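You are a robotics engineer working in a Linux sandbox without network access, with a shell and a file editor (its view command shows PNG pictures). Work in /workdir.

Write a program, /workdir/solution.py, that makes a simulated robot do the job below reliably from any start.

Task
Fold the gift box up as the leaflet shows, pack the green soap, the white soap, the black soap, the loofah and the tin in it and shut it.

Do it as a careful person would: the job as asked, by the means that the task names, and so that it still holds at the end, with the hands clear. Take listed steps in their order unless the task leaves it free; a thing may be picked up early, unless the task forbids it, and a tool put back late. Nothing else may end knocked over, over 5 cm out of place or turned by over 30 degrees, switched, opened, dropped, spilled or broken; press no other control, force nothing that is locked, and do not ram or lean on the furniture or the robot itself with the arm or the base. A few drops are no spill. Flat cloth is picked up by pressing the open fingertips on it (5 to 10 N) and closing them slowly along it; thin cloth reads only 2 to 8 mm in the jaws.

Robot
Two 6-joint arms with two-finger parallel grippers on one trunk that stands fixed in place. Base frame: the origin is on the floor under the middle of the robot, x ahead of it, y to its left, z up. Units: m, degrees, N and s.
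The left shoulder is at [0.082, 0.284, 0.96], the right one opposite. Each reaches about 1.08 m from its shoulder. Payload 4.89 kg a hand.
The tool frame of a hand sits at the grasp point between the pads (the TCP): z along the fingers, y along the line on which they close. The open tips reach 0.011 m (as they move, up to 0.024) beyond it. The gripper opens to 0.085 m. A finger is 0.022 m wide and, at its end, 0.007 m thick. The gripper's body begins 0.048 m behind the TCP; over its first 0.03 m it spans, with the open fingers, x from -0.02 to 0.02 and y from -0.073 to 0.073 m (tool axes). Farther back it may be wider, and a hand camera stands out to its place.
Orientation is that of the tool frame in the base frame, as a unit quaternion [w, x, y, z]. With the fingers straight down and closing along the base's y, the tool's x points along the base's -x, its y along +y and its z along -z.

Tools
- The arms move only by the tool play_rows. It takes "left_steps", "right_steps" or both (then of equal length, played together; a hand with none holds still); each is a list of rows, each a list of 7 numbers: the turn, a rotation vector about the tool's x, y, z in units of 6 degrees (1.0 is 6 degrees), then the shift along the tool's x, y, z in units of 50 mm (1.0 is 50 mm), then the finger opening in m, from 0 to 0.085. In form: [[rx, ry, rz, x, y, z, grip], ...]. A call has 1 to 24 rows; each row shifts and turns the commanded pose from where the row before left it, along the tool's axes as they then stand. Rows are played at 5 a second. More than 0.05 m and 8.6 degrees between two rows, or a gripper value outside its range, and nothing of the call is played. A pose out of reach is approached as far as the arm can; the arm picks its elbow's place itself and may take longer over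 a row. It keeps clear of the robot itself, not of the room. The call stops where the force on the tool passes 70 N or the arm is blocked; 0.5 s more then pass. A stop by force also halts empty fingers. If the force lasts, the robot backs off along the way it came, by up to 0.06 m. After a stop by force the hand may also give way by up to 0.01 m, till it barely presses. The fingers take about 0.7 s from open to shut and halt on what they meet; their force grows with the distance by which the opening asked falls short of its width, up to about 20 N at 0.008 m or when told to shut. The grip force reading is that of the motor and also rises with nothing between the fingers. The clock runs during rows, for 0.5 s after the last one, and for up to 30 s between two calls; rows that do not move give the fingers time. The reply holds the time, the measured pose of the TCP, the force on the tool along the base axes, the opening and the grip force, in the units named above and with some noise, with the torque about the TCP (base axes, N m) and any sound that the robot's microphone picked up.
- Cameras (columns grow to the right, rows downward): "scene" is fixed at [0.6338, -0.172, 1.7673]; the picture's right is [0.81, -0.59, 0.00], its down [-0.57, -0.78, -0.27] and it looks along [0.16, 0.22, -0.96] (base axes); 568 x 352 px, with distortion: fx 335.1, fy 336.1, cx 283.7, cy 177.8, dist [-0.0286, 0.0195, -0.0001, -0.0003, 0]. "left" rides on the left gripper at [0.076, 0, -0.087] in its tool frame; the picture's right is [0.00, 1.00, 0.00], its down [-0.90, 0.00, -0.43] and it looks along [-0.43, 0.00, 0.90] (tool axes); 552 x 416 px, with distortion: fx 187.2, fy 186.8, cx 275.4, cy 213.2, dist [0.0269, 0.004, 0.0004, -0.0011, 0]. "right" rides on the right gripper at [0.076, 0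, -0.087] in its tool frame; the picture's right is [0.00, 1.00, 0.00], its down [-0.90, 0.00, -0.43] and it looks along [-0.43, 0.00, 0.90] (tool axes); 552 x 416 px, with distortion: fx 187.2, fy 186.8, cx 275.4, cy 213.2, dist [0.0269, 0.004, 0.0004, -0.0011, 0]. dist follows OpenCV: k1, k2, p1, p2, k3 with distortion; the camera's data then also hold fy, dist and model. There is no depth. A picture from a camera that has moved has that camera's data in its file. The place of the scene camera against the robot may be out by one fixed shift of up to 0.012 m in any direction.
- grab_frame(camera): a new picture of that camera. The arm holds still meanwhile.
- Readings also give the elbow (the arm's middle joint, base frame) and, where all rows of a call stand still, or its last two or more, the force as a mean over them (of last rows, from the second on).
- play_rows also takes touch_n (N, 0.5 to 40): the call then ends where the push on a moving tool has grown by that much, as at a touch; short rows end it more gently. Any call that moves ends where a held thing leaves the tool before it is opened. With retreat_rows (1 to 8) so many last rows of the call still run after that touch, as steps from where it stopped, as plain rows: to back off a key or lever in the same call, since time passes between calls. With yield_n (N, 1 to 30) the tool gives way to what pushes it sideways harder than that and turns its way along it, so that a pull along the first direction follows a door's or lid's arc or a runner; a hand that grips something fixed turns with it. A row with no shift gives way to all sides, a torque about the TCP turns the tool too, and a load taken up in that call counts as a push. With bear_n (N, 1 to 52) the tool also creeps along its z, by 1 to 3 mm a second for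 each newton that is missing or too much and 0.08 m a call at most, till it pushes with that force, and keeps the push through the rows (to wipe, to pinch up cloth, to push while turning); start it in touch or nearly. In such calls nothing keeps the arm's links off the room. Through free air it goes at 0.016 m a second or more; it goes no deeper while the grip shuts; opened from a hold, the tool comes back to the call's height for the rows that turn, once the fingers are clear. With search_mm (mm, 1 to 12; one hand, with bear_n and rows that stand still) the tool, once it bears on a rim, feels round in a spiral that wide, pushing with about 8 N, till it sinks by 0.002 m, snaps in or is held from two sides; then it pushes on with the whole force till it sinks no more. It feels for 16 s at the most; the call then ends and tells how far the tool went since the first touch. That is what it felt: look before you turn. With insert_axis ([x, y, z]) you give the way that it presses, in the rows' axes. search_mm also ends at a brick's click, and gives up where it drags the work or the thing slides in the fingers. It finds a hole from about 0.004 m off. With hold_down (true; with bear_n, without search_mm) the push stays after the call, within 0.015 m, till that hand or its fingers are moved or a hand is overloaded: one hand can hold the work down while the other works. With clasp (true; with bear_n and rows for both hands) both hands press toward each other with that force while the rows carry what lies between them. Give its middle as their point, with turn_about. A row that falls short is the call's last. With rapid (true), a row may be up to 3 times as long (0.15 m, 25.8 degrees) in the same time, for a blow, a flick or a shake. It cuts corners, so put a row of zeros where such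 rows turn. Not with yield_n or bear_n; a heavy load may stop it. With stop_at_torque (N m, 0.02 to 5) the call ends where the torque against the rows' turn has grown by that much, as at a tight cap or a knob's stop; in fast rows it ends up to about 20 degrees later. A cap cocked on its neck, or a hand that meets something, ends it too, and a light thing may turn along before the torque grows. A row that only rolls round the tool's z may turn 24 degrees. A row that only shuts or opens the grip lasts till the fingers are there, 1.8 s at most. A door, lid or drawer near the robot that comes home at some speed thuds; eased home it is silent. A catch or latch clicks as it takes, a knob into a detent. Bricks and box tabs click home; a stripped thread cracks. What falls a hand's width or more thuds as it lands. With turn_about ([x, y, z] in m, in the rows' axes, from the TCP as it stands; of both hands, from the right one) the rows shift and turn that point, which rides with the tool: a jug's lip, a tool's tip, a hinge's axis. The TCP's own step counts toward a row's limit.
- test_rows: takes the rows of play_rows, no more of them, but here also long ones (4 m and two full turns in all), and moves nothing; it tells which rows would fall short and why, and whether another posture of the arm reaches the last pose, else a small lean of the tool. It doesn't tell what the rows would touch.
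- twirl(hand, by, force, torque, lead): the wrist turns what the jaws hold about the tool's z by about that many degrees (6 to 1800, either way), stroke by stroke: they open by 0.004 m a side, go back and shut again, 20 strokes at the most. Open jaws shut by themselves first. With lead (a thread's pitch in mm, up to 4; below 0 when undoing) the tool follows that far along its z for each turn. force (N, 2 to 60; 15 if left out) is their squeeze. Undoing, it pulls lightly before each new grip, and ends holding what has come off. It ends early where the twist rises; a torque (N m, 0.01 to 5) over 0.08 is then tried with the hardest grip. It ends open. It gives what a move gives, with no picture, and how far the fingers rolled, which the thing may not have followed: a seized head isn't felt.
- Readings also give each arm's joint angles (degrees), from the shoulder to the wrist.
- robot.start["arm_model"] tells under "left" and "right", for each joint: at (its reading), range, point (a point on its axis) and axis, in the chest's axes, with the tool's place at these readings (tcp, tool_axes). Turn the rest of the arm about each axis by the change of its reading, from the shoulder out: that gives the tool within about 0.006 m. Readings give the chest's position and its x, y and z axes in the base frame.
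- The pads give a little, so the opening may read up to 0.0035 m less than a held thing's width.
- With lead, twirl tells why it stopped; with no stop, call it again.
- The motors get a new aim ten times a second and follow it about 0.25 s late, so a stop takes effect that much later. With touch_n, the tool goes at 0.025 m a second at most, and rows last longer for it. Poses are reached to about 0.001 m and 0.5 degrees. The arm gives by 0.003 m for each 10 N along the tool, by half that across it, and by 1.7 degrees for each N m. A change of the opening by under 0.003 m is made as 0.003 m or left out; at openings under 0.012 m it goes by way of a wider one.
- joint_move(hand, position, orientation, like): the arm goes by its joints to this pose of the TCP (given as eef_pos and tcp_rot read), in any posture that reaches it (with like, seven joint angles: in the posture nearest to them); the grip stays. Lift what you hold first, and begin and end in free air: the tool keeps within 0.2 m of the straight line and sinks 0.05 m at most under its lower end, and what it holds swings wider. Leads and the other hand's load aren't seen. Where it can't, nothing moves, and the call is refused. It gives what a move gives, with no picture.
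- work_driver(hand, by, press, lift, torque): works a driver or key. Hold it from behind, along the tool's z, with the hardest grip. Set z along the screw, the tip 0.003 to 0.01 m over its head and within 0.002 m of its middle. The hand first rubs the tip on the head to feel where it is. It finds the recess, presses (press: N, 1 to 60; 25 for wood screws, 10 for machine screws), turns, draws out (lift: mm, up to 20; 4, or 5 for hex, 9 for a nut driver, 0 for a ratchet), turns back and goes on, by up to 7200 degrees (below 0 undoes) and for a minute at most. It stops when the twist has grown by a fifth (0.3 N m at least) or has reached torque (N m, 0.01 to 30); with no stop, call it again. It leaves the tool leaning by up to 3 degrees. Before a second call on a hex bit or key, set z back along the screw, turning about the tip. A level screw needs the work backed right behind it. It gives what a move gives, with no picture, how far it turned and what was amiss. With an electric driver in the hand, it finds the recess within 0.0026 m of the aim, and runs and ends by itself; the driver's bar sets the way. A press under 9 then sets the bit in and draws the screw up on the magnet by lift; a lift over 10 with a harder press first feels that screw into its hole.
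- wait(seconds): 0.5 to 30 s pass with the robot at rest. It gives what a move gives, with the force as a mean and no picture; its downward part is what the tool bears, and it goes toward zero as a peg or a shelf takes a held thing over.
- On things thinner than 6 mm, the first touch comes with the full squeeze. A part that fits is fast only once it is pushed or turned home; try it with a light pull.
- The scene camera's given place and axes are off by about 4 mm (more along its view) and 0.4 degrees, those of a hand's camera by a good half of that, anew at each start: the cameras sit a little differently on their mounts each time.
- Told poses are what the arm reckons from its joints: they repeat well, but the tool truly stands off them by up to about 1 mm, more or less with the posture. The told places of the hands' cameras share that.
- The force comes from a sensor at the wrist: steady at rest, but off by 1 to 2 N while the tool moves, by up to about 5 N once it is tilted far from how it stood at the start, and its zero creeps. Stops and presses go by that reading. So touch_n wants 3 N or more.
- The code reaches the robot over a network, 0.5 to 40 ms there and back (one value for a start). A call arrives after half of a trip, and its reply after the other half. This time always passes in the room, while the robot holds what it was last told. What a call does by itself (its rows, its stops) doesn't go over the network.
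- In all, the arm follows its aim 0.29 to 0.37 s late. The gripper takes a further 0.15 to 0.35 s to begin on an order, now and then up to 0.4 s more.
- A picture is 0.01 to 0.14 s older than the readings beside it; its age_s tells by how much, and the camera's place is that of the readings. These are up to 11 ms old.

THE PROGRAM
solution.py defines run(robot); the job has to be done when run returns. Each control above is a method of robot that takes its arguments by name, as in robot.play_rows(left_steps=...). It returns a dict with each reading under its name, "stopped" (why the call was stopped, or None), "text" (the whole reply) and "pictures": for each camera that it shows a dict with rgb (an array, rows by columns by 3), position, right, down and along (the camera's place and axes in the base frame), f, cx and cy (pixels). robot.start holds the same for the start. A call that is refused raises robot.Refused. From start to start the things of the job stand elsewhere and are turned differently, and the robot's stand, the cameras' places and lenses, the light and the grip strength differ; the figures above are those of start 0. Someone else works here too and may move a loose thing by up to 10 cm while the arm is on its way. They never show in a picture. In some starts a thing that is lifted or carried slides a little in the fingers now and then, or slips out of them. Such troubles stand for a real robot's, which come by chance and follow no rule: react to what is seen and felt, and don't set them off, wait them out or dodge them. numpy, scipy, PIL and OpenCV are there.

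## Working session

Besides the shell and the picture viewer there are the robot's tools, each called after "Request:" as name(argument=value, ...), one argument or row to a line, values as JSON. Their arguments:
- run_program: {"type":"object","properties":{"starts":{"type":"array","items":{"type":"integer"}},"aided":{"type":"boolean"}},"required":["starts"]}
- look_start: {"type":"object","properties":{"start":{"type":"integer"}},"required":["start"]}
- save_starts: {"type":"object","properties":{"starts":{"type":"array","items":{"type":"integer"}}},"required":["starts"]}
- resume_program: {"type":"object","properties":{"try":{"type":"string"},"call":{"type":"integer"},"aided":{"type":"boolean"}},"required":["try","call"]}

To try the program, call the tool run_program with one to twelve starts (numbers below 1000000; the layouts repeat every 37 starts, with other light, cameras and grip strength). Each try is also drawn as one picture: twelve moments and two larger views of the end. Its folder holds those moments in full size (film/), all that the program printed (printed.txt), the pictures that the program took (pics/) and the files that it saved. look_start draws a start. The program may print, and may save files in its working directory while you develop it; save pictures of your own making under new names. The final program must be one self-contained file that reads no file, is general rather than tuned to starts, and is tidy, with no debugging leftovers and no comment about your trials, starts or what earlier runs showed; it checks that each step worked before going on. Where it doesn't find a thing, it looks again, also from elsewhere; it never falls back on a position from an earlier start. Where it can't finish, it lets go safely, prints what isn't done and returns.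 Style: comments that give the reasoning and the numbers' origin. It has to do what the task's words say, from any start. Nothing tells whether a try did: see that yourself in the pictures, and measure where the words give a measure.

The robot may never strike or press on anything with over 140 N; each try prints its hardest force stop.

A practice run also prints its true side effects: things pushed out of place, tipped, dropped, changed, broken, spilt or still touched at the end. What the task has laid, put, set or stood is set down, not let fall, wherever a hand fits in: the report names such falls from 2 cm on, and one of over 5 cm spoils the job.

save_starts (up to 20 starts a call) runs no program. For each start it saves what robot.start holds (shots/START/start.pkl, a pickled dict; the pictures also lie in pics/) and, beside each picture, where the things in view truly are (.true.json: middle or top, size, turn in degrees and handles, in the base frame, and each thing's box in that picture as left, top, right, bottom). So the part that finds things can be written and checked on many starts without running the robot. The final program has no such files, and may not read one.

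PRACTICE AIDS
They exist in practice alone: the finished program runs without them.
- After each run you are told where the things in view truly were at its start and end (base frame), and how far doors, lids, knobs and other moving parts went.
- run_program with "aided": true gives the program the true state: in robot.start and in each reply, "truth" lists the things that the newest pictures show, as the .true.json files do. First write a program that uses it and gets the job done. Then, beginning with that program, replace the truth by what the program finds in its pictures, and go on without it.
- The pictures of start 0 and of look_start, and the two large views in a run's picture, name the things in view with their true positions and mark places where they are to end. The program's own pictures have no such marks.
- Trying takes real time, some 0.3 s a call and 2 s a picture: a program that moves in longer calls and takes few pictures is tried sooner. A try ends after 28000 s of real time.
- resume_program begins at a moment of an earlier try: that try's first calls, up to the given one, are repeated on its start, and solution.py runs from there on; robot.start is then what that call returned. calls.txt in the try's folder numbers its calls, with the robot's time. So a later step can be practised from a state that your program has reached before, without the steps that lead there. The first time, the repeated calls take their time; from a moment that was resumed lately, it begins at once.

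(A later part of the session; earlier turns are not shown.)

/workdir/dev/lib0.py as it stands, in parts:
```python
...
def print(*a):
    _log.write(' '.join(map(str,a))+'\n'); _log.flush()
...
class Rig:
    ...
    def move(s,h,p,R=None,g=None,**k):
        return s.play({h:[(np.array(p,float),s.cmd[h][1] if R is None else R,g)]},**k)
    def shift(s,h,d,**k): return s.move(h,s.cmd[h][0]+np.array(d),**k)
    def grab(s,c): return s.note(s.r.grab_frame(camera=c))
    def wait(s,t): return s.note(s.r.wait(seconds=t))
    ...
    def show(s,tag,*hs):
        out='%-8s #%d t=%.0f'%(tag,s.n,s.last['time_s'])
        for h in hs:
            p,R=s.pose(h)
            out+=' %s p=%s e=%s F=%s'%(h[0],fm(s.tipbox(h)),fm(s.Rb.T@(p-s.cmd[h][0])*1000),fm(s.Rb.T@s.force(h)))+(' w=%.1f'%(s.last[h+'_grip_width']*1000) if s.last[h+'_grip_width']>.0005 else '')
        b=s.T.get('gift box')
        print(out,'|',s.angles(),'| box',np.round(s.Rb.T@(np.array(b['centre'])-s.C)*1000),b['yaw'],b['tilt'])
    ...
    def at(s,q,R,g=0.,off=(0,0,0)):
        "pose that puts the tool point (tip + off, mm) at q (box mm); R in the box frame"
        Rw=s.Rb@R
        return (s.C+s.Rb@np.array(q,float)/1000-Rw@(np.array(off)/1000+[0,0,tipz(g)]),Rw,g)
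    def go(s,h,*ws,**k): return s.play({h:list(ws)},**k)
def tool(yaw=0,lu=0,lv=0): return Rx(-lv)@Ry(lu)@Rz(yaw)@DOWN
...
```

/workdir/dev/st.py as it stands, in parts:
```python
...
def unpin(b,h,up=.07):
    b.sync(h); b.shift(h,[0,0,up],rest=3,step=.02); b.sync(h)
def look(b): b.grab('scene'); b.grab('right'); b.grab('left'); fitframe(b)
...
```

Request:
resume_program(
  try="027_start0",
  call=65,
  aided=true,
)

```text
start 0: the program ran to its end; ended at 162 s after 16 calls; force stops 0; side effects: gift box is still touched; picture: runs/028_start0/film.png
truly, at the start (base frame, m): gift box middle [0.791, -0.045, 0.741], turned 175.0 degrees; green soap middle [0.744, 0.23, 0.758], turned -80.0 degrees; gift box inside top [0.791, -0.047, 0.743], turned 175.0 degrees; white soap middle [0.831, 0.239, 0.758], turned -91.0 degrees; black soap middle [0.919, 0.248, 0.758], turned -79.0 degrees; loofah middle [0.873, 0.326, 0.758], turned -84.0 degrees; tin middle [0.773, 0.317, 0.758], turned -84.0 degrees; gift box right back ear middle [0.664, -0.127, 0.741], turned to 0.0 degrees (shut 90.0, open 0.0); gift box right lid wing middle [0.665, -0.22, 0.741], turned to 0.0 degrees (shut 90.0, open 0.0); gift box right side middle [0.672, -0.034, 0.741], turned to 0.0 degrees (shut 90.0, open 0.0); goods board middle [0.827, 0.277, 0.744], turned -84.0 degrees; gift box back wall middle [0.782, -0.139, 0.741], turned to -0.0 degrees (shut 90.0, open 0.0); gift box right front ear middle [0.682, 0.062, 0.741], turned to -0.0 degrees (shut 90.0, open 0.0); gift box lid middle [0.774, -0.228, 0.741], turned to 0.0 degrees (shut 90.0, open 0.0); gift box lid flap middle [0.766, -0.312, 0.741], turned to 0.0 degrees (shut 90.0, open 0.0)
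truly, at the end (base frame, m): gift box middle [0.694, -0.061, 0.741], turned 180.0 degrees; green soap middle [0.744, 0.23, 0.758], turned -80.0 degrees; gift box inside top [0.694, -0.063, 0.743], turned 180.0 degrees; white soap middle [0.831, 0.239, 0.758], turned -91.0 degrees; black soap middle [0.919, 0.248, 0.758], turned -79.0 degrees; loofah middle [0.873, 0.326, 0.758], turned -84.0 degrees; tin middle [0.773, 0.317, 0.758], turned -84.0 degrees; gift box back wall middle [0.694, -0.155, 0.742], turned to 0.0 degrees (shut 90.0, open 0.0); gift box right back ear middle [0.623, -0.13, 0.764], turned to 87.9 degrees (shut 90.0, open 0.0); gift box left back ear middle [0.765, -0.13, 0.764], turned to 89.1 degrees (shut 90.0, open 0.0); gift box right side middle [0.598, -0.061, 0.764], turned to 90.3 degrees (shut 90.0, open 0.0); gift box left side middle [0.79, -0.062, 0.764], turned to 90.3 degrees (shut 90.0, open 0.0); gift box inner wall middle [0.695, 0.022, 0.8], turned to 20.3 degrees (shut 90.0, open 0.0); gift box right front ear middle [0.627, 0.008, 0.764], turned to 88.6 degrees (shut 90.0, open 0.0); gift box front wall middle [0.695, 0.025, 0.759], turned to 51.9 degrees (shut 90.0, open 0.0); gift box wall top middle [0.695, 0.037, 0.78], turned to 57.2 degrees (shut 90.0, open 0.0)
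truly, parts that move: gift box right back ear turns from 90 (shut) to 0 (open) degrees: 0 at the start, 0 to 87.9 on the way, 87.9 at the end; gift box right lid wing turns from 90 (shut) to 0 (open) degrees: 0 at the start, 0 to 0 on the way, 0 at the end; gift box right side turns from 90 (shut) to 0 (open) degrees: 0 at the start, 0 to 90.3 on the way, 90.3 at the end; gift box back wall turns from 90 (shut) to 0 (open) degrees: -0 at the start, -0 to -0 on the way, 0 at the end; gift box right front ear turns from 90 (shut) to 0 (open) degrees: -0 at the start, -29.7 to 152.2 on the way, 88.6 at the end; gift box lid turns from 90 (shut) to 0 (open) degrees: 0 at the start, 0 to 0 on the way, -0 at the end; gift box lid flap turns from 90 (shut) to 0 (open) degrees: 0 at the start, 0 to 0 on the way, 0 at the end; gift box wall top turns from 90 (shut) to 0 (open) degrees: 0.1 at the start, 0.1 to 98.5 on the way, 57.2 at the end
```

```bash
cd /workdir && ./L | cut -c1-170; ./M -4; tail -1 runs/028*/calls.txt
```

```text
/workdir/runs/028_start0
frame [ 0.6941 -0.0611] -0.44 n 6 res 0.0007
under    #4 t=145 l p=(-79.9,150.1,-22.5) e=(0.3,0.6,-0.3) F=(-3.1,1.6,-0.6) | LBE=89 LS=90 RBE=88 RFE=89 RS=90 | box [-0.  0.  1.] 180.0 0
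90       #5 t=147 l p=(-76.2,78.0,79.3) e=(-0.2,0.9,-0.2) F=(-3.6,4.3,-1.0) | FW=91 IW=5 LBE=89 LS=90 RBE=88 RFE=90 RS=90 WT=7 | box [-0.  0.  1.] 180.0 0
roll     #6 t=149 l p=(-60.0,34.0,54.3) e=(0.2,0.9,1.3) F=(0.1,2.9,2.9) | FW=91 IW=11 LBE=89 LS=90 RBE=88 RFE=91 RS=90 WT=77 | box [-0.  0.  1.] 180.0 0
roll195  #7 t=150 l p=(-60.0,31.5,46.0) e=(-0.0,0.2,1.9) F=(1.0,1.1,3.6) | FW=91 IW=10 LBE=89 LS=90 RBE=88 RFE=90 RS=90 WT=89 | box [-0.  0.  1.] 180.0 0
roll210  #8 t=151 l p=(-60.0,32.9,39.3) e=(0.0,0.0,3.2) F=(1.3,0.5,5.8) | FW=91 IW=12 LBE=89 LS=90 RBE=88 RFE=90 RS=90 WT=98 | box [-0.  0.  1.] 180.0 0
roll225  #9 t=152 l p=(-60.2,36.1,32.5) e=(0.1,-1.1,3.5) F=(2.3,-1.4,6.5) | FW=91 IW=26 LBE=89 LS=90 RBE=88 RFE=90 RS=90 WT=98 | box [-0.  0.  1.] 180.0 0
roll235  #10 t=152 l p=(-60.1,39.3,28.4) e=(0.6,-1.9,3.4) F=(2.6,-3.5,6.8) | FW=90 IW=38 LBE=89 LS=90 RBE=88 RFE=90 RS=90 WT=98 | box [-0.  0.  1.] 180.0 0
dwell    #12 t=158 l p=(-60.2,39.9,28.0) e=(0.5,-1.4,3.0) F=(2.9,-2.4,6.2) | FW=90 IW=40 LBE=89 LS=90 RBE=88 RFE=90 RS=90 WT=98 | box [-0.  0.  1.] 180.0 0
rel      #13 t=162 l p=(-75.7,100.1,119.9) e=(0.3,0.1,-0.1) F=(-0.7,1.2,-0.3) | FW=52 IW=20 LBE=89 LS=90 RBE=88 RFE=89 RS=90 WT=57 | box [-0.  0.  1.] 180.0 0
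frame [ 0.6942 -0.0614] -0.19 n 5 res 0.0004
end      #16 t=162 | FW=52 IW=20 LBE=89 LS=90 RBE=88 RFE=89 RS=90 WT=57 | box [-0.  0.  1.] 180.0 0
['100_left.png', '104_scene.png', '105_right.png', '106_left.png']
81 162.0 s grab_frame
```

```bash
cd /workdir && ls && cat dev/lib0.py && cat dev/st.py && cat dev/e2.py && cat L M
```

```text
L
M
cam.py
dev
pics
rect.py
runs
shots
solution.py
start0
tab.py
import numpy as np, json, time
from scipy.spatial.transform import Rotation as Rot
np.set_printoptions(suppress=True,precision=4,linewidth=200)
_log=open('log.txt','w')
def print(*a):
    _log.write(' '.join(map(str,a))+'\n'); _log.flush()
def quatR(q): return Rot.from_quat([q[1],q[2],q[3],q[0]]).as_matrix()
DOWN=np.array([[-1,0,0],[0,1,0],[0,0,-1.]])
def Rz(a): return Rot.from_euler('z',a,degrees=True).as_matrix()
def Ry(a): return Rot.from_euler('y',a,degrees=True).as_matrix()
def Rx(a): return Rot.from_euler('x',a,degrees=True).as_matrix()
def tipz(w):
    c=(w/2-.0057)/.0575
    return .011+.0575*np.sqrt(1-c*c)-.044
def fm(v): return '('+','.join('%.1f'%x for x in v)+')'
class Rig:
    def __init__(s,robot):
        s.r=robot; s.last=dict(robot.start)
        s.g={h:(.085 if s.last[h+'_grip_width']>.08 else 0. if s.last[h+'_grip_width']<.002 else s.last[h+'_grip_width']) for h in('left','right')}
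        s.cmd={h:s.pose(h) for h in s.g}; s.T={}; s.n=-1; s.note(robot.start)
    def note(s,o):
        s.last.update(o); s.n+=1
        for t in o.get('truth',[]): s.T[t['name'].replace('gift box ','')]=t
        s.seen=[t['name'].replace('gift box ','') for t in o.get('truth',[])]
        return o
    def pose(s,h): return np.array(s.last[h+'_eef_pos']),quatR(s.last[h+'_tcp_rot'])
    def force(s,h): return np.array(s.last[h+'_contact_force'])
    def sync(s,h): s.cmd[h]=s.pose(h)
    def play(s,ways,step=.04,turn=8,rest=0,**k):
        rows={h:[] for h in ways}
        for i in range(max(map(len,ways.values()))):
            seg={}; n=1
            for h,w in ways.items():
                p,R,g=w[min(i,len(w)-1)]; p0,R0=s.cmd[h]
                rv=Rot.from_matrix(R0.T@R).as_rotvec(); seg[h]=(p0,R0,np.array(p,float),rv,s.g[h],s.g[h] if g is None else g)
                n=int(max(n,np.ceil(np.linalg.norm(p-p0)/step-1e-6),np.ceil(np.degrees(np.linalg.norm(rv))/turn-1e-6)))
            for h,(p0,R0,p,rv,g0,g) in seg.items():
                for j in range(n):
                    Rj=R0@Rot.from_rotvec(rv*j/n).as_matrix()
                    rows[h].append([*(np.degrees(rv)/6/n),*(Rj.T@(p-p0)/n/.05),g])
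                s.cmd[h]=(p,R0@Rot.from_rotvec(rv).as_matrix()); s.g[h]=g
        for h in rows: rows[h]+=[[0]*6+[s.g[h]]]*rest
        N=len(next(iter(rows.values())))
        for i in range(0,N,24):
            o=s.note(s.r.play_rows(**{h+'_steps':[[float(x) for x in r] for r in rr[i:i+24]] for h,rr in rows.items()},**k))
            ex=[l for l in o['text'].split('\n') if not l.startswith(('stops so far','time_s','left_','right_','chest','left joints','right joints'))]
            if ex and 'touch_n' not in k: print('   !!',' '.join(ex).replace("the force on the tool changed by as much as was asked; the commanded pose now lies on the row's line, as far along as the tool got",'touch')[:300])
            if 'out of reach' in o['text'] or 'passed its limit' in o['text']: raise RuntimeError(' '.join(ex)[:200])
            if o['stopped']:
                for h in rows: s.sync(h)
                break
        if 'bear_n' in k or 'yield_n' in k:
            for h in rows: s.sync(h)
        return o
    def move(s,h,p,R=None,g=None,**k):
        return s.play({h:[(np.array(p,float),s.cmd[h][1] if R is None else R,g)]},**k)
    def shift(s,h,d,**k): return s.move(h,s.cmd[h][0]+np.array(d),**k)
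    def grab(s,c): return s.note(s.r.grab_frame(camera=c))
    def wait(s,t): return s.note(s.r.wait(seconds=t))
    def angles(s):
        ab=lambda n:''.join(w[0] for w in n.split()).upper() if n!='lid' else 'LID'
        return ' '.join('%s=%.0f'%(ab(n),s.T[n]['now']) for n in sorted(s.seen) if abs(s.T[n].get('now',0))>.6)
    def show(s,tag,*hs):
        out='%-8s #%d t=%.0f'%(tag,s.n,s.last['time_s'])
        for h in hs:
            p,R=s.pose(h)
            out+=' %s p=%s e=%s F=%s'%(h[0],fm(s.tipbox(h)),fm(s.Rb.T@(p-s.cmd[h][0])*1000),fm(s.Rb.T@s.force(h)))+(' w=%.1f'%(s.last[h+'_grip_width']*1000) if s.last[h+'_grip_width']>.0005 else '')
        b=s.T.get('gift box')
        print(out,'|',s.angles(),'| box',np.round(s.Rb.T@(np.array(b['centre'])-s.C)*1000),b['yaw'],b['tilt'])
    def frame(s,C,a): s.C=np.array([C[0],C[1],.740]); s.Rb=Rz(a)
    def trueframe(s):
        b=s.T['gift box']; a=b['yaw']-180
        if 'lid' in s.seen and abs(s.T['back wall']['now'])<3:
            d=np.array(b['centre'])-s.T['lid']['centre']; a=np.degrees(np.arctan2(-d[0],d[1]))
        s.frame(b['centre'],a)
    def tipbox(s,h):
        p,R=s.pose(h); return s.Rb.T@(p+R[:,2]*tipz(s.last[h+'_grip_width'])-s.C)*1000
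    def at(s,q,R,g=0.,off=(0,0,0)):
        "pose that puts the tool point (tip + off, mm) at q (box mm); R in the box frame"
        Rw=s.Rb@R
        return (s.C+s.Rb@np.array(q,float)/1000-Rw@(np.array(off)/1000+[0,0,tipz(g)]),Rw,g)
    def go(s,h,*ws,**k): return s.play({h:list(ws)},**k)
def tool(yaw=0,lu=0,lv=0): return Rx(-lv)@Ry(lu)@Rz(yaw)@DOWN
def cs(a): return np.cos(np.radians(a)),np.sin(np.radians(a))
PIV={'right side':(-96.6,0),'left side':(96.6,0),'front wall':(0,71.6),'back wall':(0,-71.6)}
def fitframe(b):
    "box frame from the true pivots"
    A=[(0,0)];B=[b.T['gift box']['centre'][:2]]
    for n,q in PIV.items():
        if n in b.seen: A.append(q);B.append(b.T[n]['pivot'][:2])
    if 'back wall' in b.seen and abs(b.T['back wall']['now'])<3:
        for n,q in (('lid',(0,-116.6)),('lid flap',(0,-249.6))):
            if n in b.seen: A.append(q);B.append(b.T[n]['pivot'][:2])
    A=np.array(A)/1000;B=np.array(B)
    a0=A-A.mean(0);b0=B-B.mean(0)
    a=np.arctan2((a0[:,0]*b0[:,1]-a0[:,1]*b0[:,0]).sum(),(a0*b0).sum())
    if len(A)<3: a=np.radians(b.T['gift box']['yaw']-180)
    R=Rz(np.degrees(a))[:2,:2]; C=B.mean(0)-R@A.mean(0)
    b.frame(C,np.degrees(a)); print('frame',C,round(np.degrees(a),2),'n',len(A),'res',np.abs(A@R.T+C-B).max().round(4))
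def calls(b): return b.n
def pin(b,h,q,R,force=30):
    b.go(h,b.at([*q,80],R),b.at([*q,16],R),b.at([*q,5],R),rest=1)
    ax=[float(x) for x in b.cmd[h][1].T@[0,0,-1.]]
    b.play({h:[b.cmd[h]+(None,)]},rest=7,bear_n=force,hold_down=True,insert_axis=ax); b.show('pin',h)
def unpin(b,h,up=.07):
    b.sync(h); b.shift(h,[0,0,up],rest=3,step=.02); b.sync(h)
def look(b): b.grab('scene'); b.grab('right'); b.grab('left'); fitframe(b)
def drag(b,C,a):
    QL,QR=(-10,90),(-10,-170); RL,RR=tool(0,-15,10),tool(0,-15,-10)
    W=lambda z:{'left':[b.at([*QL,z],RL)],'right':[b.at([*QR,z],RR)]}
    b.play(W(150)); b.play(W(20),rest=3); b.sync('left'); b.sync('right'); b.play(W(0),step=.008,rest=1); b.show('press','left','right')
    C0=b.C[:2].copy(); a0=np.degrees(np.arctan2(b.Rb[1,0],b.Rb[0,0])); ws={'left':[],'right':[]}
    for t in np.linspace(0,1,13)[1:]:
        b.frame(C0+t*(np.array(C)-C0),a0+t*(a-a0))
        for h,w in W(0).items(): ws[h]+=w
    b.play(ws); b.show('dragged','left','right')
    b.play(W(10),step=.01); b.play(W(120),rest=2); b.sync('left'); b.sync('right'); look(b)
def padpose(b,h,off):
    p,R=b.pose(h); return b.Rb.T@(p+R@(np.array(off)/1000+[0,0,tipz(b.g[h])])-b.C)*1000
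CORN=np.array([[x,y,0] for x in(-11,11) for y in (-4,4)])
def peg(b,R,Q,n,gap=0):
    "closed fingertips touching, from the side n, the card whose mid-plane holds Q"
    n=np.array(n,float); k=CORN@R.T@n; w=np.exp(-k/1.5); c=(w@CORN)/w.sum()
    c=R@c; c+=n*(k.min()-c@n)
    return b.at(np.array(Q)+n*(1.5+gap)-c,R)
def far_side(b,v=-5,top=165):
    s=1; R=tool(90,5,0); g=.06; off=(0,-30*s,0)
    P=lambda r,z:b.at([s*(96.6+r),v,z],R,g,off)
    b.go('right',P(52,90),P(52,20),P(52,4),rest=1)
    b.go('right',P(52,-6),touch_n=3,step=.0015); z0=padpose(b,'right',off)[2]
    b.go('right',P(36,z0),touch_n=4,step=.0015); r0=s*padpose(b,'right',off)[0]-96.6; print(z0,r0)
    A=lambda a,i=8:P(r0-45+(45-i)*cs(a)[0],z0+(45-i)*cs(a)[1])
    b.go('right',A(0),A(0),A(8),A(16),A(24),A(33),A(40)); b.show('up','right')
    b.go('right',A(24,4),A(14,-3),P(r0+6,2)); b.show('rel','right')
    A=lambda a,i=5:P(r0-i-45*(1-cs(a)[0]),-8+45*cs(a)[1])
    b.go('right',A(12),A(20),A(28),A(36),A(44),P(45*cs(55)[0]-4,30),P(45*cs(65)[0]-3,32),P(10,33),P(0,34)); b.show('up','right')
    Q=lambda a,r=39:P(r*cs(a)[0]+1.5*cs(a)[1],1.5+r*cs(a)[1]-1.5*cs(a)[0])
    b.go('right',*[Q(a) for a in (105,120,130,145,top)]); b.show('over','right'); b.wait(8); b.show('dwell','right')
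    b.go('right',Q(140),Q(120),Q(100),P(10,38),P(22,40),P(22,90)); b.show('rel','right')
def near_side(b,v=-20,top=163):
    R=tool(90,-50,0); h='right'
    P=lambda a,r=37,gap=0:peg(b,tool(90,np.interp(a,[60,160],[-50,-20]),0),[-96.6-r*cs(a)[0],v,1.5+r*cs(a)[1]],[-cs(a)[1],0,-cs(a)[0]],gap)
    b.go(h,b.at([-175,v,90],R),b.at([-175,v,-24],R),b.at([-132,v,-24],R)); b.show('under',h)
    b.go(h,*[P(a) for a in np.linspace(0,top,13)]); b.show('over',h); b.wait(8); b.show('dwell',h)
    b.go(h,P(140),P(120),P(95),P(75,38,8),b.at([-135,v,90],R)); b.show('rel',h)
def ear(b,h,s,t,top=152,dwell=5,first=-30):
    def P(a,z=14,gap=0,r=40):
        c,n=cs(a); N=np.array([s*c,t*n,0]); R=tool(0,0,18*t*max(n,0))
        return peg(b,R,[s*(96.6-r*n),t*(68.3+r*c),z],N,gap)
    b.go(h,P(first,85,18),P(first,14,18))
    b.go(h,*[P(a) for a in np.linspace(first,top,15)]); b.show('ear',h)
    if dwell: b.wait(dwell)
    b.go(h,*[P(a) for a in np.linspace(top,75,5)[1:]],P(70,14,3),P(70,80,3)); b.show('rel',h)
def true_side(b,h,s,v,to=93):
    P=lambda a,z,gap=0:peg(b,tool(0,0,8*np.sign(v)),[s*(96.6+33*cs(a)[0]),v,z],[s,0,0],gap)
    b.go(h,P(90,80,20),P(90,34,20),P(to,34),P(to,34),P(90,34,12),P(90,80,12)); b.show('trued',h)
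def tray(b):
    pin(b,'left',(-45,15),tool(0,-20,25)); far_side(b)
    b.go('right',b.at([-100,-120,130],tool(90),0.))
    unpin(b,'left'); look(b)
    pin(b,'left',(45,45),tool(0,-10,30)); near_side(b)
    b.go('right',b.at([-130,-100,100],tool(0),0.))
def ears(b):
    ear(b,'right',-1,-1); ear(b,'right',1,-1)
    b.go('right',b.at([0,-130,90],tool(0,-10,-25)))
    unpin(b,'left'); b.go('left',b.at([0,110,100],tool(0,-6,4))); look(b)
def ears2(b):
    pin(b,'right',(0,-35),tool(0,-10,-30))
    ear(b,'left',1,1); true_side(b,'left',1,40); ear(b,'left',-1,1); true_side(b,'left',-1,40)
def nudge(b,h,q,R,d):
    b.go(h,b.at([*q,80],R),b.at([*q,16],R),b.at([*q,-1],R),b.at([q[0]+d[0],q[1]+d[1],-1],R),b.at([q[0]+d[0],q[1]+d[1],60],R),step=.02); look(b)
def front_up(b):
    h='left'; R=tool(0,-68,0); u=-76
    P=lambda a,u,gap=0,r=78:peg(b,R,[u,71.6+r*cs(a)[0],1.5+r*cs(a)[1]],[0,cs(a)[1],-cs(a)[0]],gap)
    b.go(h,b.at([-140,150,90],R),P(0,-125,12),P(0,u,12)); b.show('under',h)
    b.go(h,*[P(a,u) for a in range(0,91,10)]); b.show('90',h)
    def Q(a,gap=0):
        R=tool(0,np.interp(a,[95,190],[-68,-22]),0); c,n=cs(a)
        return peg(b,R,[-70,np.interp(a,[90,180],[70,65])+32*c,np.interp(a,[90,180],[50,46.5])+32*n],[0,n,-c],gap)
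    b.go(h,*[Q(a) for a in (105,120,135,150,165,180)]); b.show('roll',h)
    for a in (195,210,225,235):
        b.go(h,Q(a)); b.show('roll%d'%a,h)
    b.grab('left'); b.wait(5); b.show('dwell',h)
    b.go(h,*[Q(a,g) for a,g in((210,0),(180,0),(150,2),(125,8),(100,12))],b.at([u,100,120],tool(0,-40,0))); b.show('rel',h)
def run(robot):
    b=Rig(robot); look(b)
    front_up(b)
    look(b); b.show('end')
#!/bin/bash
d=$(ls -d /workdir/runs/* | tail -${1:-1} | head -1); echo $d; cat $d/log.txt; tail -5 $d/printed.txt
#!/usr/bin/env python3
"M [run-back] [W] names... : montage of pictures of the last run into pics/a.png"
import sys,glob
from PIL import Image
a=sys.argv[1:]
d=sorted(glob.glob('/workdir/runs/*'))[-1]
if a and a[0].startswith('r='): d=glob.glob('/workdir/runs/%03d_*'%int(a.pop(0)[2:]))[0]
sc=1.
if a and a[0].startswith('s='): sc=float(a.pop(0)[2:])
fs=[]
for n in a:
    if n.startswith('-'): fs+=sorted(glob.glob(d+'/pics/*.png'))[int(n):]
    else: fs+=sorted(glob.glob(d+'/'+(n if '/' in n else 'pics/'+n)+'*.png'))
ims=[Image.open(f).convert('RGB') for f in fs]
ims=[i.resize((int(i.width*sc),int(i.height*sc)),Image.BICUBIC) for i in ims]
w=max(i.width for i in ims);h=max(i.height for i in ims);W=min(len(ims),max(1,1750//w))
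m=Image.new('RGB',(w*W,h*((len(ims)+W-1)//W)))
for i,im in enumerate(ims): m.paste(im,(w*(i%W),h*(i//W)))
m.save('/workdir/pics/a.png'); print([f.split('/')[-1] for f in fs])
```

View /workdir/start0/pics/000_scene.png

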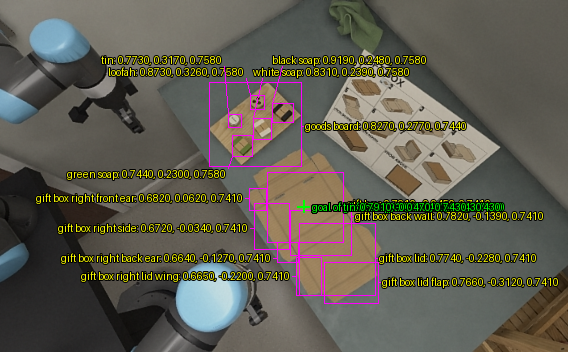

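```bash
cd /workdir && ./L && ./M s=1.3 -4 && cat shots/0/pics/000_scene.true.json | head -c 3000
```

```text
/workdir/runs/028_start0
frame [ 0.6941 -0.0611] -0.44 n 6 res 0.0007
under    #4 t=145 l p=(-79.9,150.1,-22.5) e=(0.3,0.6,-0.3) F=(-3.1,1.6,-0.6) | LBE=89 LS=90 RBE=88 RFE=89 RS=90 | box [-0.  0.  1.] 180.0 0
90       #5 t=147 l p=(-76.2,78.0,79.3) e=(-0.2,0.9,-0.2) F=(-3.6,4.3,-1.0) | FW=91 IW=5 LBE=89 LS=90 RBE=88 RFE=90 RS=90 WT=7 | box [-0.  0.  1.] 180.0 0
roll     #6 t=149 l p=(-60.0,34.0,54.3) e=(0.2,0.9,1.3) F=(0.1,2.9,2.9) | FW=91 IW=11 LBE=89 LS=90 RBE=88 RFE=91 RS=90 WT=77 | box [-0.  0.  1.] 180.0 0
roll195  #7 t=150 l p=(-60.0,31.5,46.0) e=(-0.0,0.2,1.9) F=(1.0,1.1,3.6) | FW=91 IW=10 LBE=89 LS=90 RBE=88 RFE=90 RS=90 WT=89 | box [-0.  0.  1.] 180.0 0
roll210  #8 t=151 l p=(-60.0,32.9,39.3) e=(0.0,0.0,3.2) F=(1.3,0.5,5.8) | FW=91 IW=12 LBE=89 LS=90 RBE=88 RFE=90 RS=90 WT=98 | box [-0.  0.  1.] 180.0 0
roll225  #9 t=152 l p=(-60.2,36.1,32.5) e=(0.1,-1.1,3.5) F=(2.3,-1.4,6.5) | FW=91 IW=26 LBE=89 LS=90 RBE=88 RFE=90 RS=90 WT=98 | box [-0.  0.  1.] 180.0 0
roll235  #10 t=152 l p=(-60.1,39.3,28.4) e=(0.6,-1.9,3.4) F=(2.6,-3.5,6.8) | FW=90 IW=38 LBE=89 LS=90 RBE=88 RFE=90 RS=90 WT=98 | box [-0.  0.  1.] 180.0 0
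dwell    #12 t=158 l p=(-60.2,39.9,28.0) e=(0.5,-1.4,3.0) F=(2.9,-2.4,6.2) | FW=90 IW=40 LBE=89 LS=90 RBE=88 RFE=90 RS=90 WT=98 | box [-0.  0.  1.] 180.0 0
rel      #13 t=162 l p=(-75.7,100.1,119.9) e=(0.3,0.1,-0.1) F=(-0.7,1.2,-0.3) | FW=52 IW=20 LBE=89 LS=90 RBE=88 RFE=89 RS=90 WT=57 | box [-0.  0.  1.] 180.0 0
frame [ 0.6942 -0.0614] -0.19 n 5 res 0.0004
end      #16 t=162 | FW=52 IW=20 LBE=89 LS=90 RBE=88 RFE=89 RS=90 WT=57 | box [-0.  0.  1.] 180.0 0
['100_left.png', '104_scene.png', '105_right.png', '106_left.png']
{"time_s": 0.0, "things": [{"name": "gift box", "centre": [0.791, -0.045, 0.741], "size": [0.193, 0.143, 0.003], "yaw": 175.0, "tilt": 0, "foot_top_z": [0.74, 0.743], "box": [267, 172, 343, 242]}, {"name": "green soap", "centre": [0.744, 0.23, 0.758], "size": [0.056, 0.04, 0.018], "yaw": -80.0, "tilt": 0, "foot_top_z": [0.749, 0.767], "box": [232, 135, 252, 156]}, {"name": "gift box inside", "top": [0.791, -0.047, 0.743], "size": [0.166, 0.106], "yaw": 175.0}, {"name": "white soap", "centre": [0.831, 0.239, 0.758], "size": [0.056, 0.04, 0.018], "yaw": -91.0, "tilt": 0, "foot_top_z": [0.749, 0.767], "box": [253, 118, 271, 139]}, {"name": "black soap", "centre": [0.919, 0.248, 0.758], "size": [0.056, 0.04, 0.018], "yaw": -79.0, "tilt": 0, "foot_top_z": [0.749, 0.767], "box": [272, 103, 293, 122]}, {"name": "loofah", "centre": [0.873, 0.326, 0.758], "size": [0.046, 0.046, 0.019], "yaw": -84.0, "tilt": 0, "foot_top_z": [0.749, 0.768], "box": [250, 95, 264, 109]}, {"name": "tin", "centre": [0.773, 0.317, 0.758], "size": [0.039, 0.039, 0.018], "yaw": -84.0, "tilt": 0, "foot_top_z": [0.749, 0.767], "box": [228, 114, 241, 127]}, {"name": "gift box right back ear", "centre": [0.664, -0.127, 0.741], "handles": [[0.666, -0.147, 0.741]], "moves": "turns", "axis": [-1.0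, 0.1, 0.0], "pivot": [0.665, -0.102, 0.741], "now": 0.0, "shut_open": [90.0, 0.0], "box": [277, 242, 298, 262]}, {"name": "gift box right lid wing", "centre": [0.665, -0.22, 0.741], "handles": [[0.652, -0.229, 0.741]], "moves": "turns", "axis": [0.1, 1.0, 0.0], "pivot": [0.682, -0.219, 0.741], "now": 0.0, "shut_open": [90.0, 0.0], "box": [296, 257, 321, 295]}, {"name": "gift box right side", "centre": [0.672, -0.034, 0.741], "moves": "turns", "axis": [0.1, 1.0, 0.0], "pivot": [0.695, -0.036, 0.741], "now": 0.0, "shut_open": [90.0, 0.0], "box": [254, 203, 289, 249]}, {"name": "goods board", "centre": [0.827, 0.277, 0.744], "size": [0.17, 0.26, 0.009], "yaw": -84.0, "tilt": 0, "foot_top_z": [0.74, 0.749], "box": [209, 82, 301, 166]}, {"name": "gift box back wall", "centre": [0.782, -0.139, 0.741], "moves": "turns", "axis": [-1.0, 0.1, 0.0], "pivot": [0.784, -0.117, 0.741], "now": -0.0, "shut_open": [90.0, 0.0], "box": [290, 210, 351, 255]}, {"name": "gift box right front ear", "centre": [0.682, 0.062, 0.741], "handles": [[0.688, 0.084, 0.741]], "moves": "turns", "axis": [1.0, -0.1, 0.0], "pivot": [0.678, 0.034, 0.741], "now": -0.0, "shut_open": [90.0, 0.0], "box": [249, 188, 266, 210]}, {"name": "gift box lid", "centre": [0.774, -0.228, 0.741], "moves": "turns", "axis": [-1.0, 0.1, 0.0], "pivot": [0.78, -0.161, 0.741], "now": 0.0, "shut_open": [90.0, 0.0], "box": [299, 223, 375, 295]}, {"name": "gift box lid flap", "centre": [0.766, -0.312, 0.741], "handles": [[0.765, -0.323, 0.741]], "moves": "turns", "axis": [-1.0, 0.1, 0.0], "pivot": [0.767, -0.294, 0.741], "now": 0.0, "shut_open": [90.0, 0.0], "box": [324, 262, 378, 303]}]}
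```

View /workdir/pics/a.png

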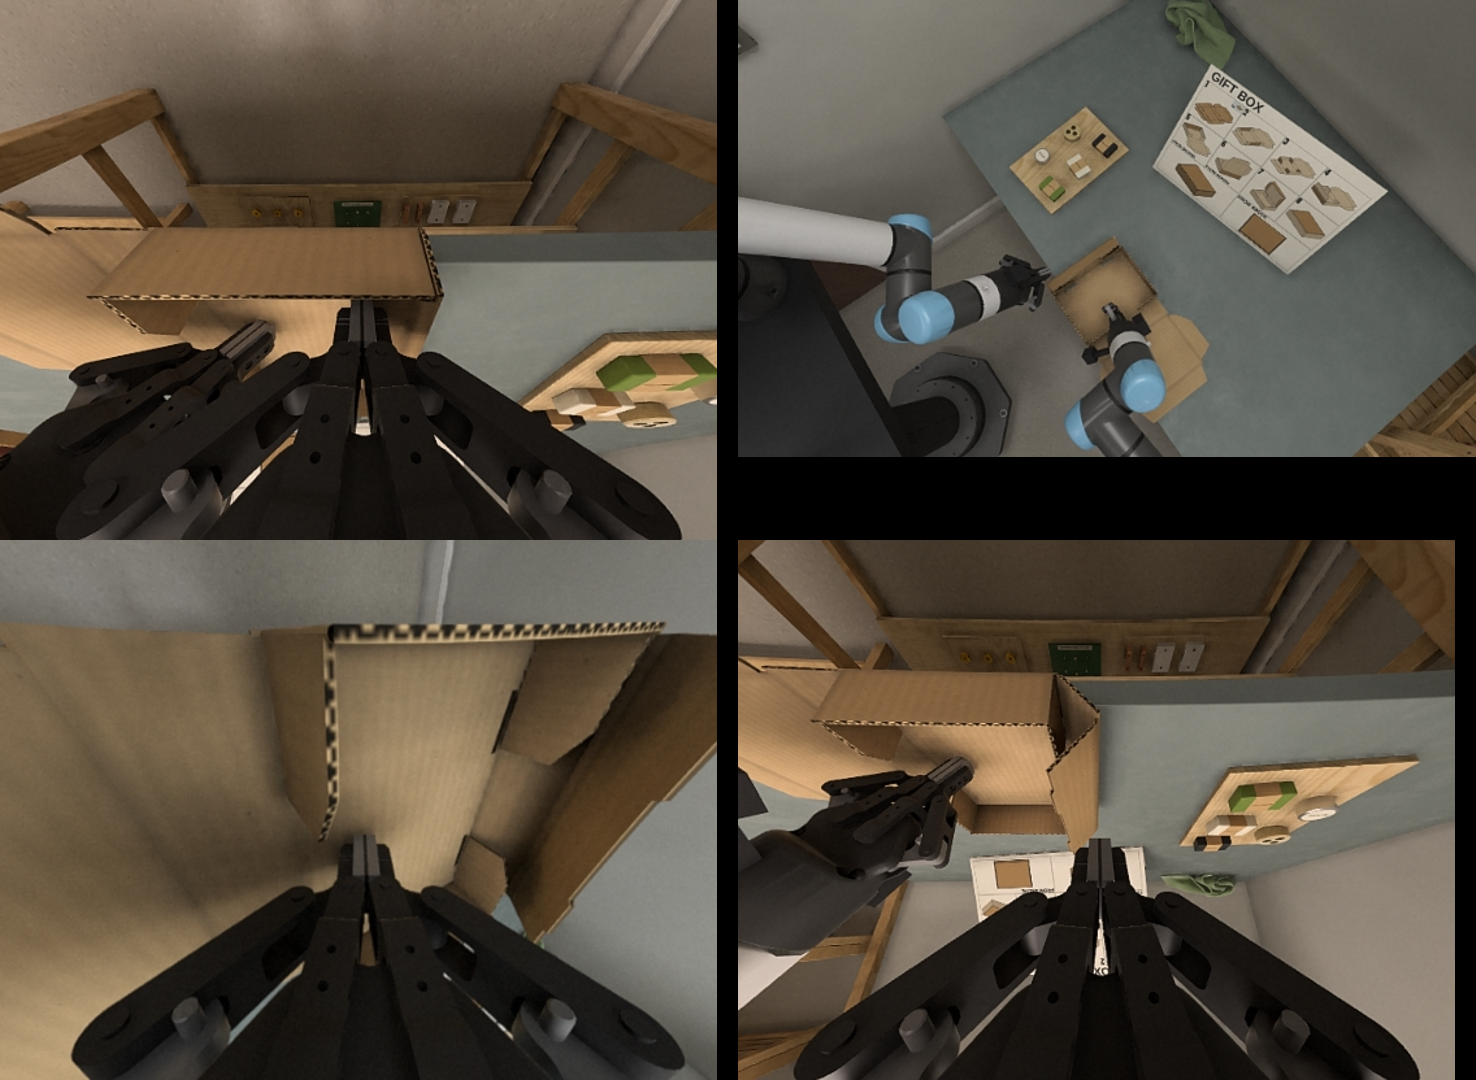

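```bash
cd /workdir && cat >> dev/st.py <<'E'
def straddle(b,u=0,g=.042):
    h='left'; R=tool(0,0,8)
    I=lambda v,z,R=R:b.at([u,v,z],R,g,(0,-g*500,0))
    b.go(h,I(100,110),I(100,72)); 
    for v,z in ((85,70),(60,72),(42,62),(35,50),(33,40)):
        b.go(h,I(v,z)); b.show('I%d,%d'%(v,z),h)
    R=tool(0,0,0)
    for v,z in ((32.5,30),(32.5,22),(32.5,16)):
        b.go(h,I(v,z,R)); b.show('I%d,%d'%(v,z),h)
E
cat > dev/e2.py <<'E'
def run(robot):
    b=Rig(robot); look(b)
    straddle(b); b.grab('left')
    unpin(b,'right',.02); b.show('unpin','left','right')
    for g in (.034,.026,.018,.012,.0):
        o=b.move('left',b.cmd['left'][0],g=g,rest=3); b.grab('left'); b.show('g%.3f'%g,'left'); print(o.get('sound'),o['left_grasp_force'])
    b.wait(3); b.show('dwell','left')
    b.move('left',b.cmd['left'][0],g=.04,rest=5); b.shift('left',[0,0,.08])
    look(b); b.show('end')
E
cat > B <<'E'
#!/bin/bash
cat /workdir/dev/lib0.py /workdir/dev/st.py /workdir/dev/e2.py > /workdir/solution.py
E
chmod +x B; ./B
```

```text
(no output)
```

Request:
resume_program(
  try="028_start0",
  call=81,
  aided=true,
)

```text
start 0: the program ran to its end; ended at 217 s after 30 calls; force stops 0; side effects: none; picture: runs/029_start0/film.png
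truly, at the start (base frame, m): gift box middle [0.791, -0.045, 0.741], turned 175.0 degrees; green soap middle [0.744, 0.23, 0.758], turned -80.0 degrees; gift box inside top [0.791, -0.047, 0.743], turned 175.0 degrees; white soap middle [0.831, 0.239, 0.758], turned -91.0 degrees; black soap middle [0.919, 0.248, 0.758], turned -79.0 degrees; loofah middle [0.873, 0.326, 0.758], turned -84.0 degrees; tin middle [0.773, 0.317, 0.758], turned -84.0 degrees; gift box right back ear middle [0.664, -0.127, 0.741], turned to 0.0 degrees (shut 90.0, open 0.0); gift box right lid wing middle [0.665, -0.22, 0.741], turned to 0.0 degrees (shut 90.0, open 0.0); gift box right side middle [0.672, -0.034, 0.741], turned to 0.0 degrees (shut 90.0, open 0.0); goods board middle [0.827, 0.277, 0.744], turned -84.0 degrees; gift box back wall middle [0.782, -0.139, 0.741], turned to -0.0 degrees (shut 90.0, open 0.0); gift box right front ear middle [0.682, 0.062, 0.741], turned to -0.0 degrees (shut 90.0, open 0.0); gift box lid middle [0.774, -0.228, 0.741], turned to 0.0 degrees (shut 90.0, open 0.0); gift box lid flap middle [0.766, -0.312, 0.741], turned to 0.0 degrees (shut 90.0, open 0.0)
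truly, at the end (base frame, m): gift box middle [0.694, -0.071, 0.742], turned 180.0 degrees; green soap middle [0.744, 0.23, 0.758], turned -80.0 degrees; gift box inside top [0.694, -0.073, 0.743], turned 180.0 degrees; white soap middle [0.831, 0.239, 0.758], turned -91.0 degrees; black soap middle [0.919, 0.248, 0.758], turned -79.0 degrees; loofah middle [0.873, 0.326, 0.758], turned -84.0 degrees; tin middle [0.773, 0.317, 0.758], turned -84.0 degrees; gift box inner wall middle [0.694, 0.012, 0.8], turned to 20.4 degrees (shut 90.0, open 0.0); gift box back wall middle [0.694, -0.166, 0.742], turned to -0.0 degrees (shut 90.0, open 0.0); gift box right back ear middle [0.623, -0.14, 0.763], turned to 87.9 degrees (shut 90.0, open 0.0); gift box left back ear middle [0.765, -0.14, 0.764], turned to 89.0 degrees (shut 90.0, open 0.0); gift box wall top middle [0.694, 0.027, 0.78], turned to 57.2 degrees (shut 90.0, open 0.0); gift box right side middle [0.598, -0.071, 0.764], turned to 91.4 degrees (shut 90.0, open 0.0); gift box front wall middle [0.694, 0.014, 0.759], turned to 51.9 degrees (shut 90.0, open 0.0); gift box left side middle [0.79, -0.072, 0.764], turned to 90.2 degrees (shut 90.0, open 0.0); gift box left front ear middle [0.762, -0.003, 0.764], turned to 88.6 degrees (shut 90.0, open 0.0)
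truly, parts that move: gift box right back ear turns from 90 (shut) to 0 (open) degrees: 0 at the start, 0 to 87.9 on the way, 87.9 at the end; gift box right lid wing turns from 90 (shut) to 0 (open) degrees: 0 at the start, 0 to 0 on the way, 0 at the end; gift box right side turns from 90 (shut) to 0 (open) degrees: 0 at the start, 0 to 91.5 on the way, 91.4 at the end; gift box back wall turns from 90 (shut) to 0 (open) degrees: -0 at the start, -0 to -0 on the way, -0 at the end; gift box right front ear turns from 90 (shut) to 0 (open) degrees: -0 at the start, -0 to 95.2 on the way, 89.2 at the end; gift box lid turns from 90 (shut) to 0 (open) degrees: 0 at the start, 0 to 0 on the way, -0 at the end; gift box lid flap turns from 90 (shut) to 0 (open) degrees: 0 at the start, 0 to 0 on the way, 0 at the end; gift box left back ear turns from 90 (shut) to 0 (open) degrees: 89.1 at the start, 89 to 89.1 on the way, 89 at the end
```

```bash
cd /workdir && ./L && ./M s=1.0 -6
```

```text
/workdir/runs/029_start0
frame [ 0.6942 -0.0614] -0.19 n 5 res 0.0004
I85,70   #5 t=165 l p=(-0.6,104.8,67.5) e=(-0.6,-1.0,0.3) F=(-0.4,1.4,-0.1) w=42.6 | FW=52 IW=20 LBE=89 LFE=89 RBE=88 RFE=89 RS=90 WT=57 | box [-0.  0.  1.] 180.0 0
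I60,72   #6 t=166 l p=(0.1,80.5,70.0) e=(0.1,-0.3,0.8) F=(0.1,0.8,1.1) w=42.6 | FW=63 IW=20 LBE=89 LFE=89 RBE=88 RFE=89 RS=90 WT=60 | box [-0.  0.  1.] 180.0 0
I42,62   #7 t=167 l p=(-0.6,62.3,60.0) e=(-0.6,-0.5,0.8) F=(-0.9,1.7,1.9) w=42.9 | FW=54 IW=20 LBE=89 LFE=89 RBE=88 RFE=89 RS=90 WT=59 | box [-0.  0.  1.] 180.0 0
I35,50   #8 t=167 l p=(-0.7,55.9,49.1) e=(-0.7,-0.0,1.9) F=(-0.9,3.0,4.7) w=42.9 | FW=52 IW=26 LBE=89 LFE=89 RBE=88 RFE=89 RS=90 WT=89 | box [-0.  0.  1.] 180.0 0
I33,40   #9 t=168 l p=(-0.4,55.7,46.9) e=(-0.5,1.5,9.3) F=(-6.4,8.9,20.3) w=46.0 | FW=52 IW=25 LBE=89 LFE=89 RBE=88 RFE=89 RS=90 WT=91 | box [-0.  0.  1.] 180.0 0
I32,30   #10 t=170 l p=(-0.1,55.5,43.6) e=(-0.2,1.5,13.0) F=(-5.0,7.6,25.9) w=46.0 | FW=51 IW=24 LBE=89 LFE=90 RBE=88 RFE=90 RS=90 WT=92 | box [-0.  0.  1.] 180.0 0
I32,22   #11 t=171 l p=(-0.2,53.0,26.2) e=(-0.3,-0.7,2.7) F=(-1.5,2.0,5.7) w=51.7 | FW=77 IW=21 LBE=89 LFE=99 RBE=88 RFE=95 RS=92 WT=87 | box [-0.  0.  1.] 180.0 0
I32,16   #12 t=172 l p=(-0.2,52.6,21.4) e=(-0.3,-0.9,3.8) F=(0.7,1.8,6.5) w=52.1 | FW=77 IW=26 LBE=89 LFE=89 RBE=88 RFE=89 RS=91 WT=86 | box [-0.  0.  1.] 180.0 0
unpin    #14 t=175 l p=(-0.2,52.5,20.1) e=(-0.3,-1.0,2.5) F=(-0.5,1.8,5.7) w=52.1 r p=(-1.9,-35.5,11.9) e=(0.0,0.0,0.0) F=(-0.7,-0.2,0.6) | FW=77 IW=26 LBE=89 LFE=89 RBE=88 RFE=89 RS=91 WT=86 | box [-0.  0.  1.] 180.0 0
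g0.034   #16 t=181 l p=(-0.2,52.5,20.1) e=(-0.3,-1.0,2.5) F=(-0.5,1.3,5.9) w=52.1 | FW=77 IW=26 LBE=89 LFE=89 RBE=88 RFE=89 RS=91 WT=86 | box [-0.  0.  1.] 180.0 0
None 3.2
g0.026   #18 t=187 l p=(-0.1,52.5,20.1) e=(-0.2,-1.0,2.5) F=(-0.4,1.1,5.3) w=52.1 | FW=77 IW=26 LBE=89 LFE=89 RBE=88 RFE=89 RS=91 WT=86 | box [-0.  0.  1.] 180.0 0
None 2.8
g0.018   #20 t=193 l p=(-0.1,52.4,20.1) e=(-0.2,-1.1,2.5) F=(-0.0,1.0,5.5) w=52.1 | FW=77 IW=26 LBE=89 LFE=89 RBE=88 RFE=89 RS=91 WT=86 | box [-0.  0.  1.] 180.0 0
None 3.2
g0.012   #22 t=200 l p=(-0.1,52.4,20.1) e=(-0.2,-1.1,2.5) F=(-0.0,1.0,5.6) w=52.1 | FW=77 IW=26 LBE=89 LFE=89 RBE=88 RFE=89 RS=91 WT=86 | box [-0.  0.  1.] 180.0 0
None 3.0
g0.000   #24 t=206 l p=(-0.1,52.4,20.1) e=(-0.2,-1.1,2.5) F=(-0.2,1.2,5.5) w=52.1 | FW=77 IW=26 LBE=89 LFE=89 RBE=88 RFE=89 RS=91 WT=86 | box [-0.  0.  1.] 180.0 0
None 2.8
dwell    #25 t=209 l p=(-0.1,52.4,20.1) e=(-0.2,-1.1,2.5) F=(-0.1,0.9,5.4) w=52.1 | FW=77 IW=26 LBE=89 LFE=89 RBE=88 RFE=89 RS=91 WT=86 | box [-0.  0.  1.] 180.0 0
   !! stopped in row 2 (left hand): the held thing left the tool; the commanded pose is now the measured one
frame [ 0.6942 -0.0714] -0.19 n 5 res 0.0004
end      #30 t=217 | FW=52 IW=20 LBE=89 LFE=89 LS=90 RBE=88 RS=91 WT=57 | box [-0.  0.  2.] 180.0 0
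['131_left.png', '133_left.png', '136_left.png', '141_scene.png', '142_right.png', '143_left.png']
```

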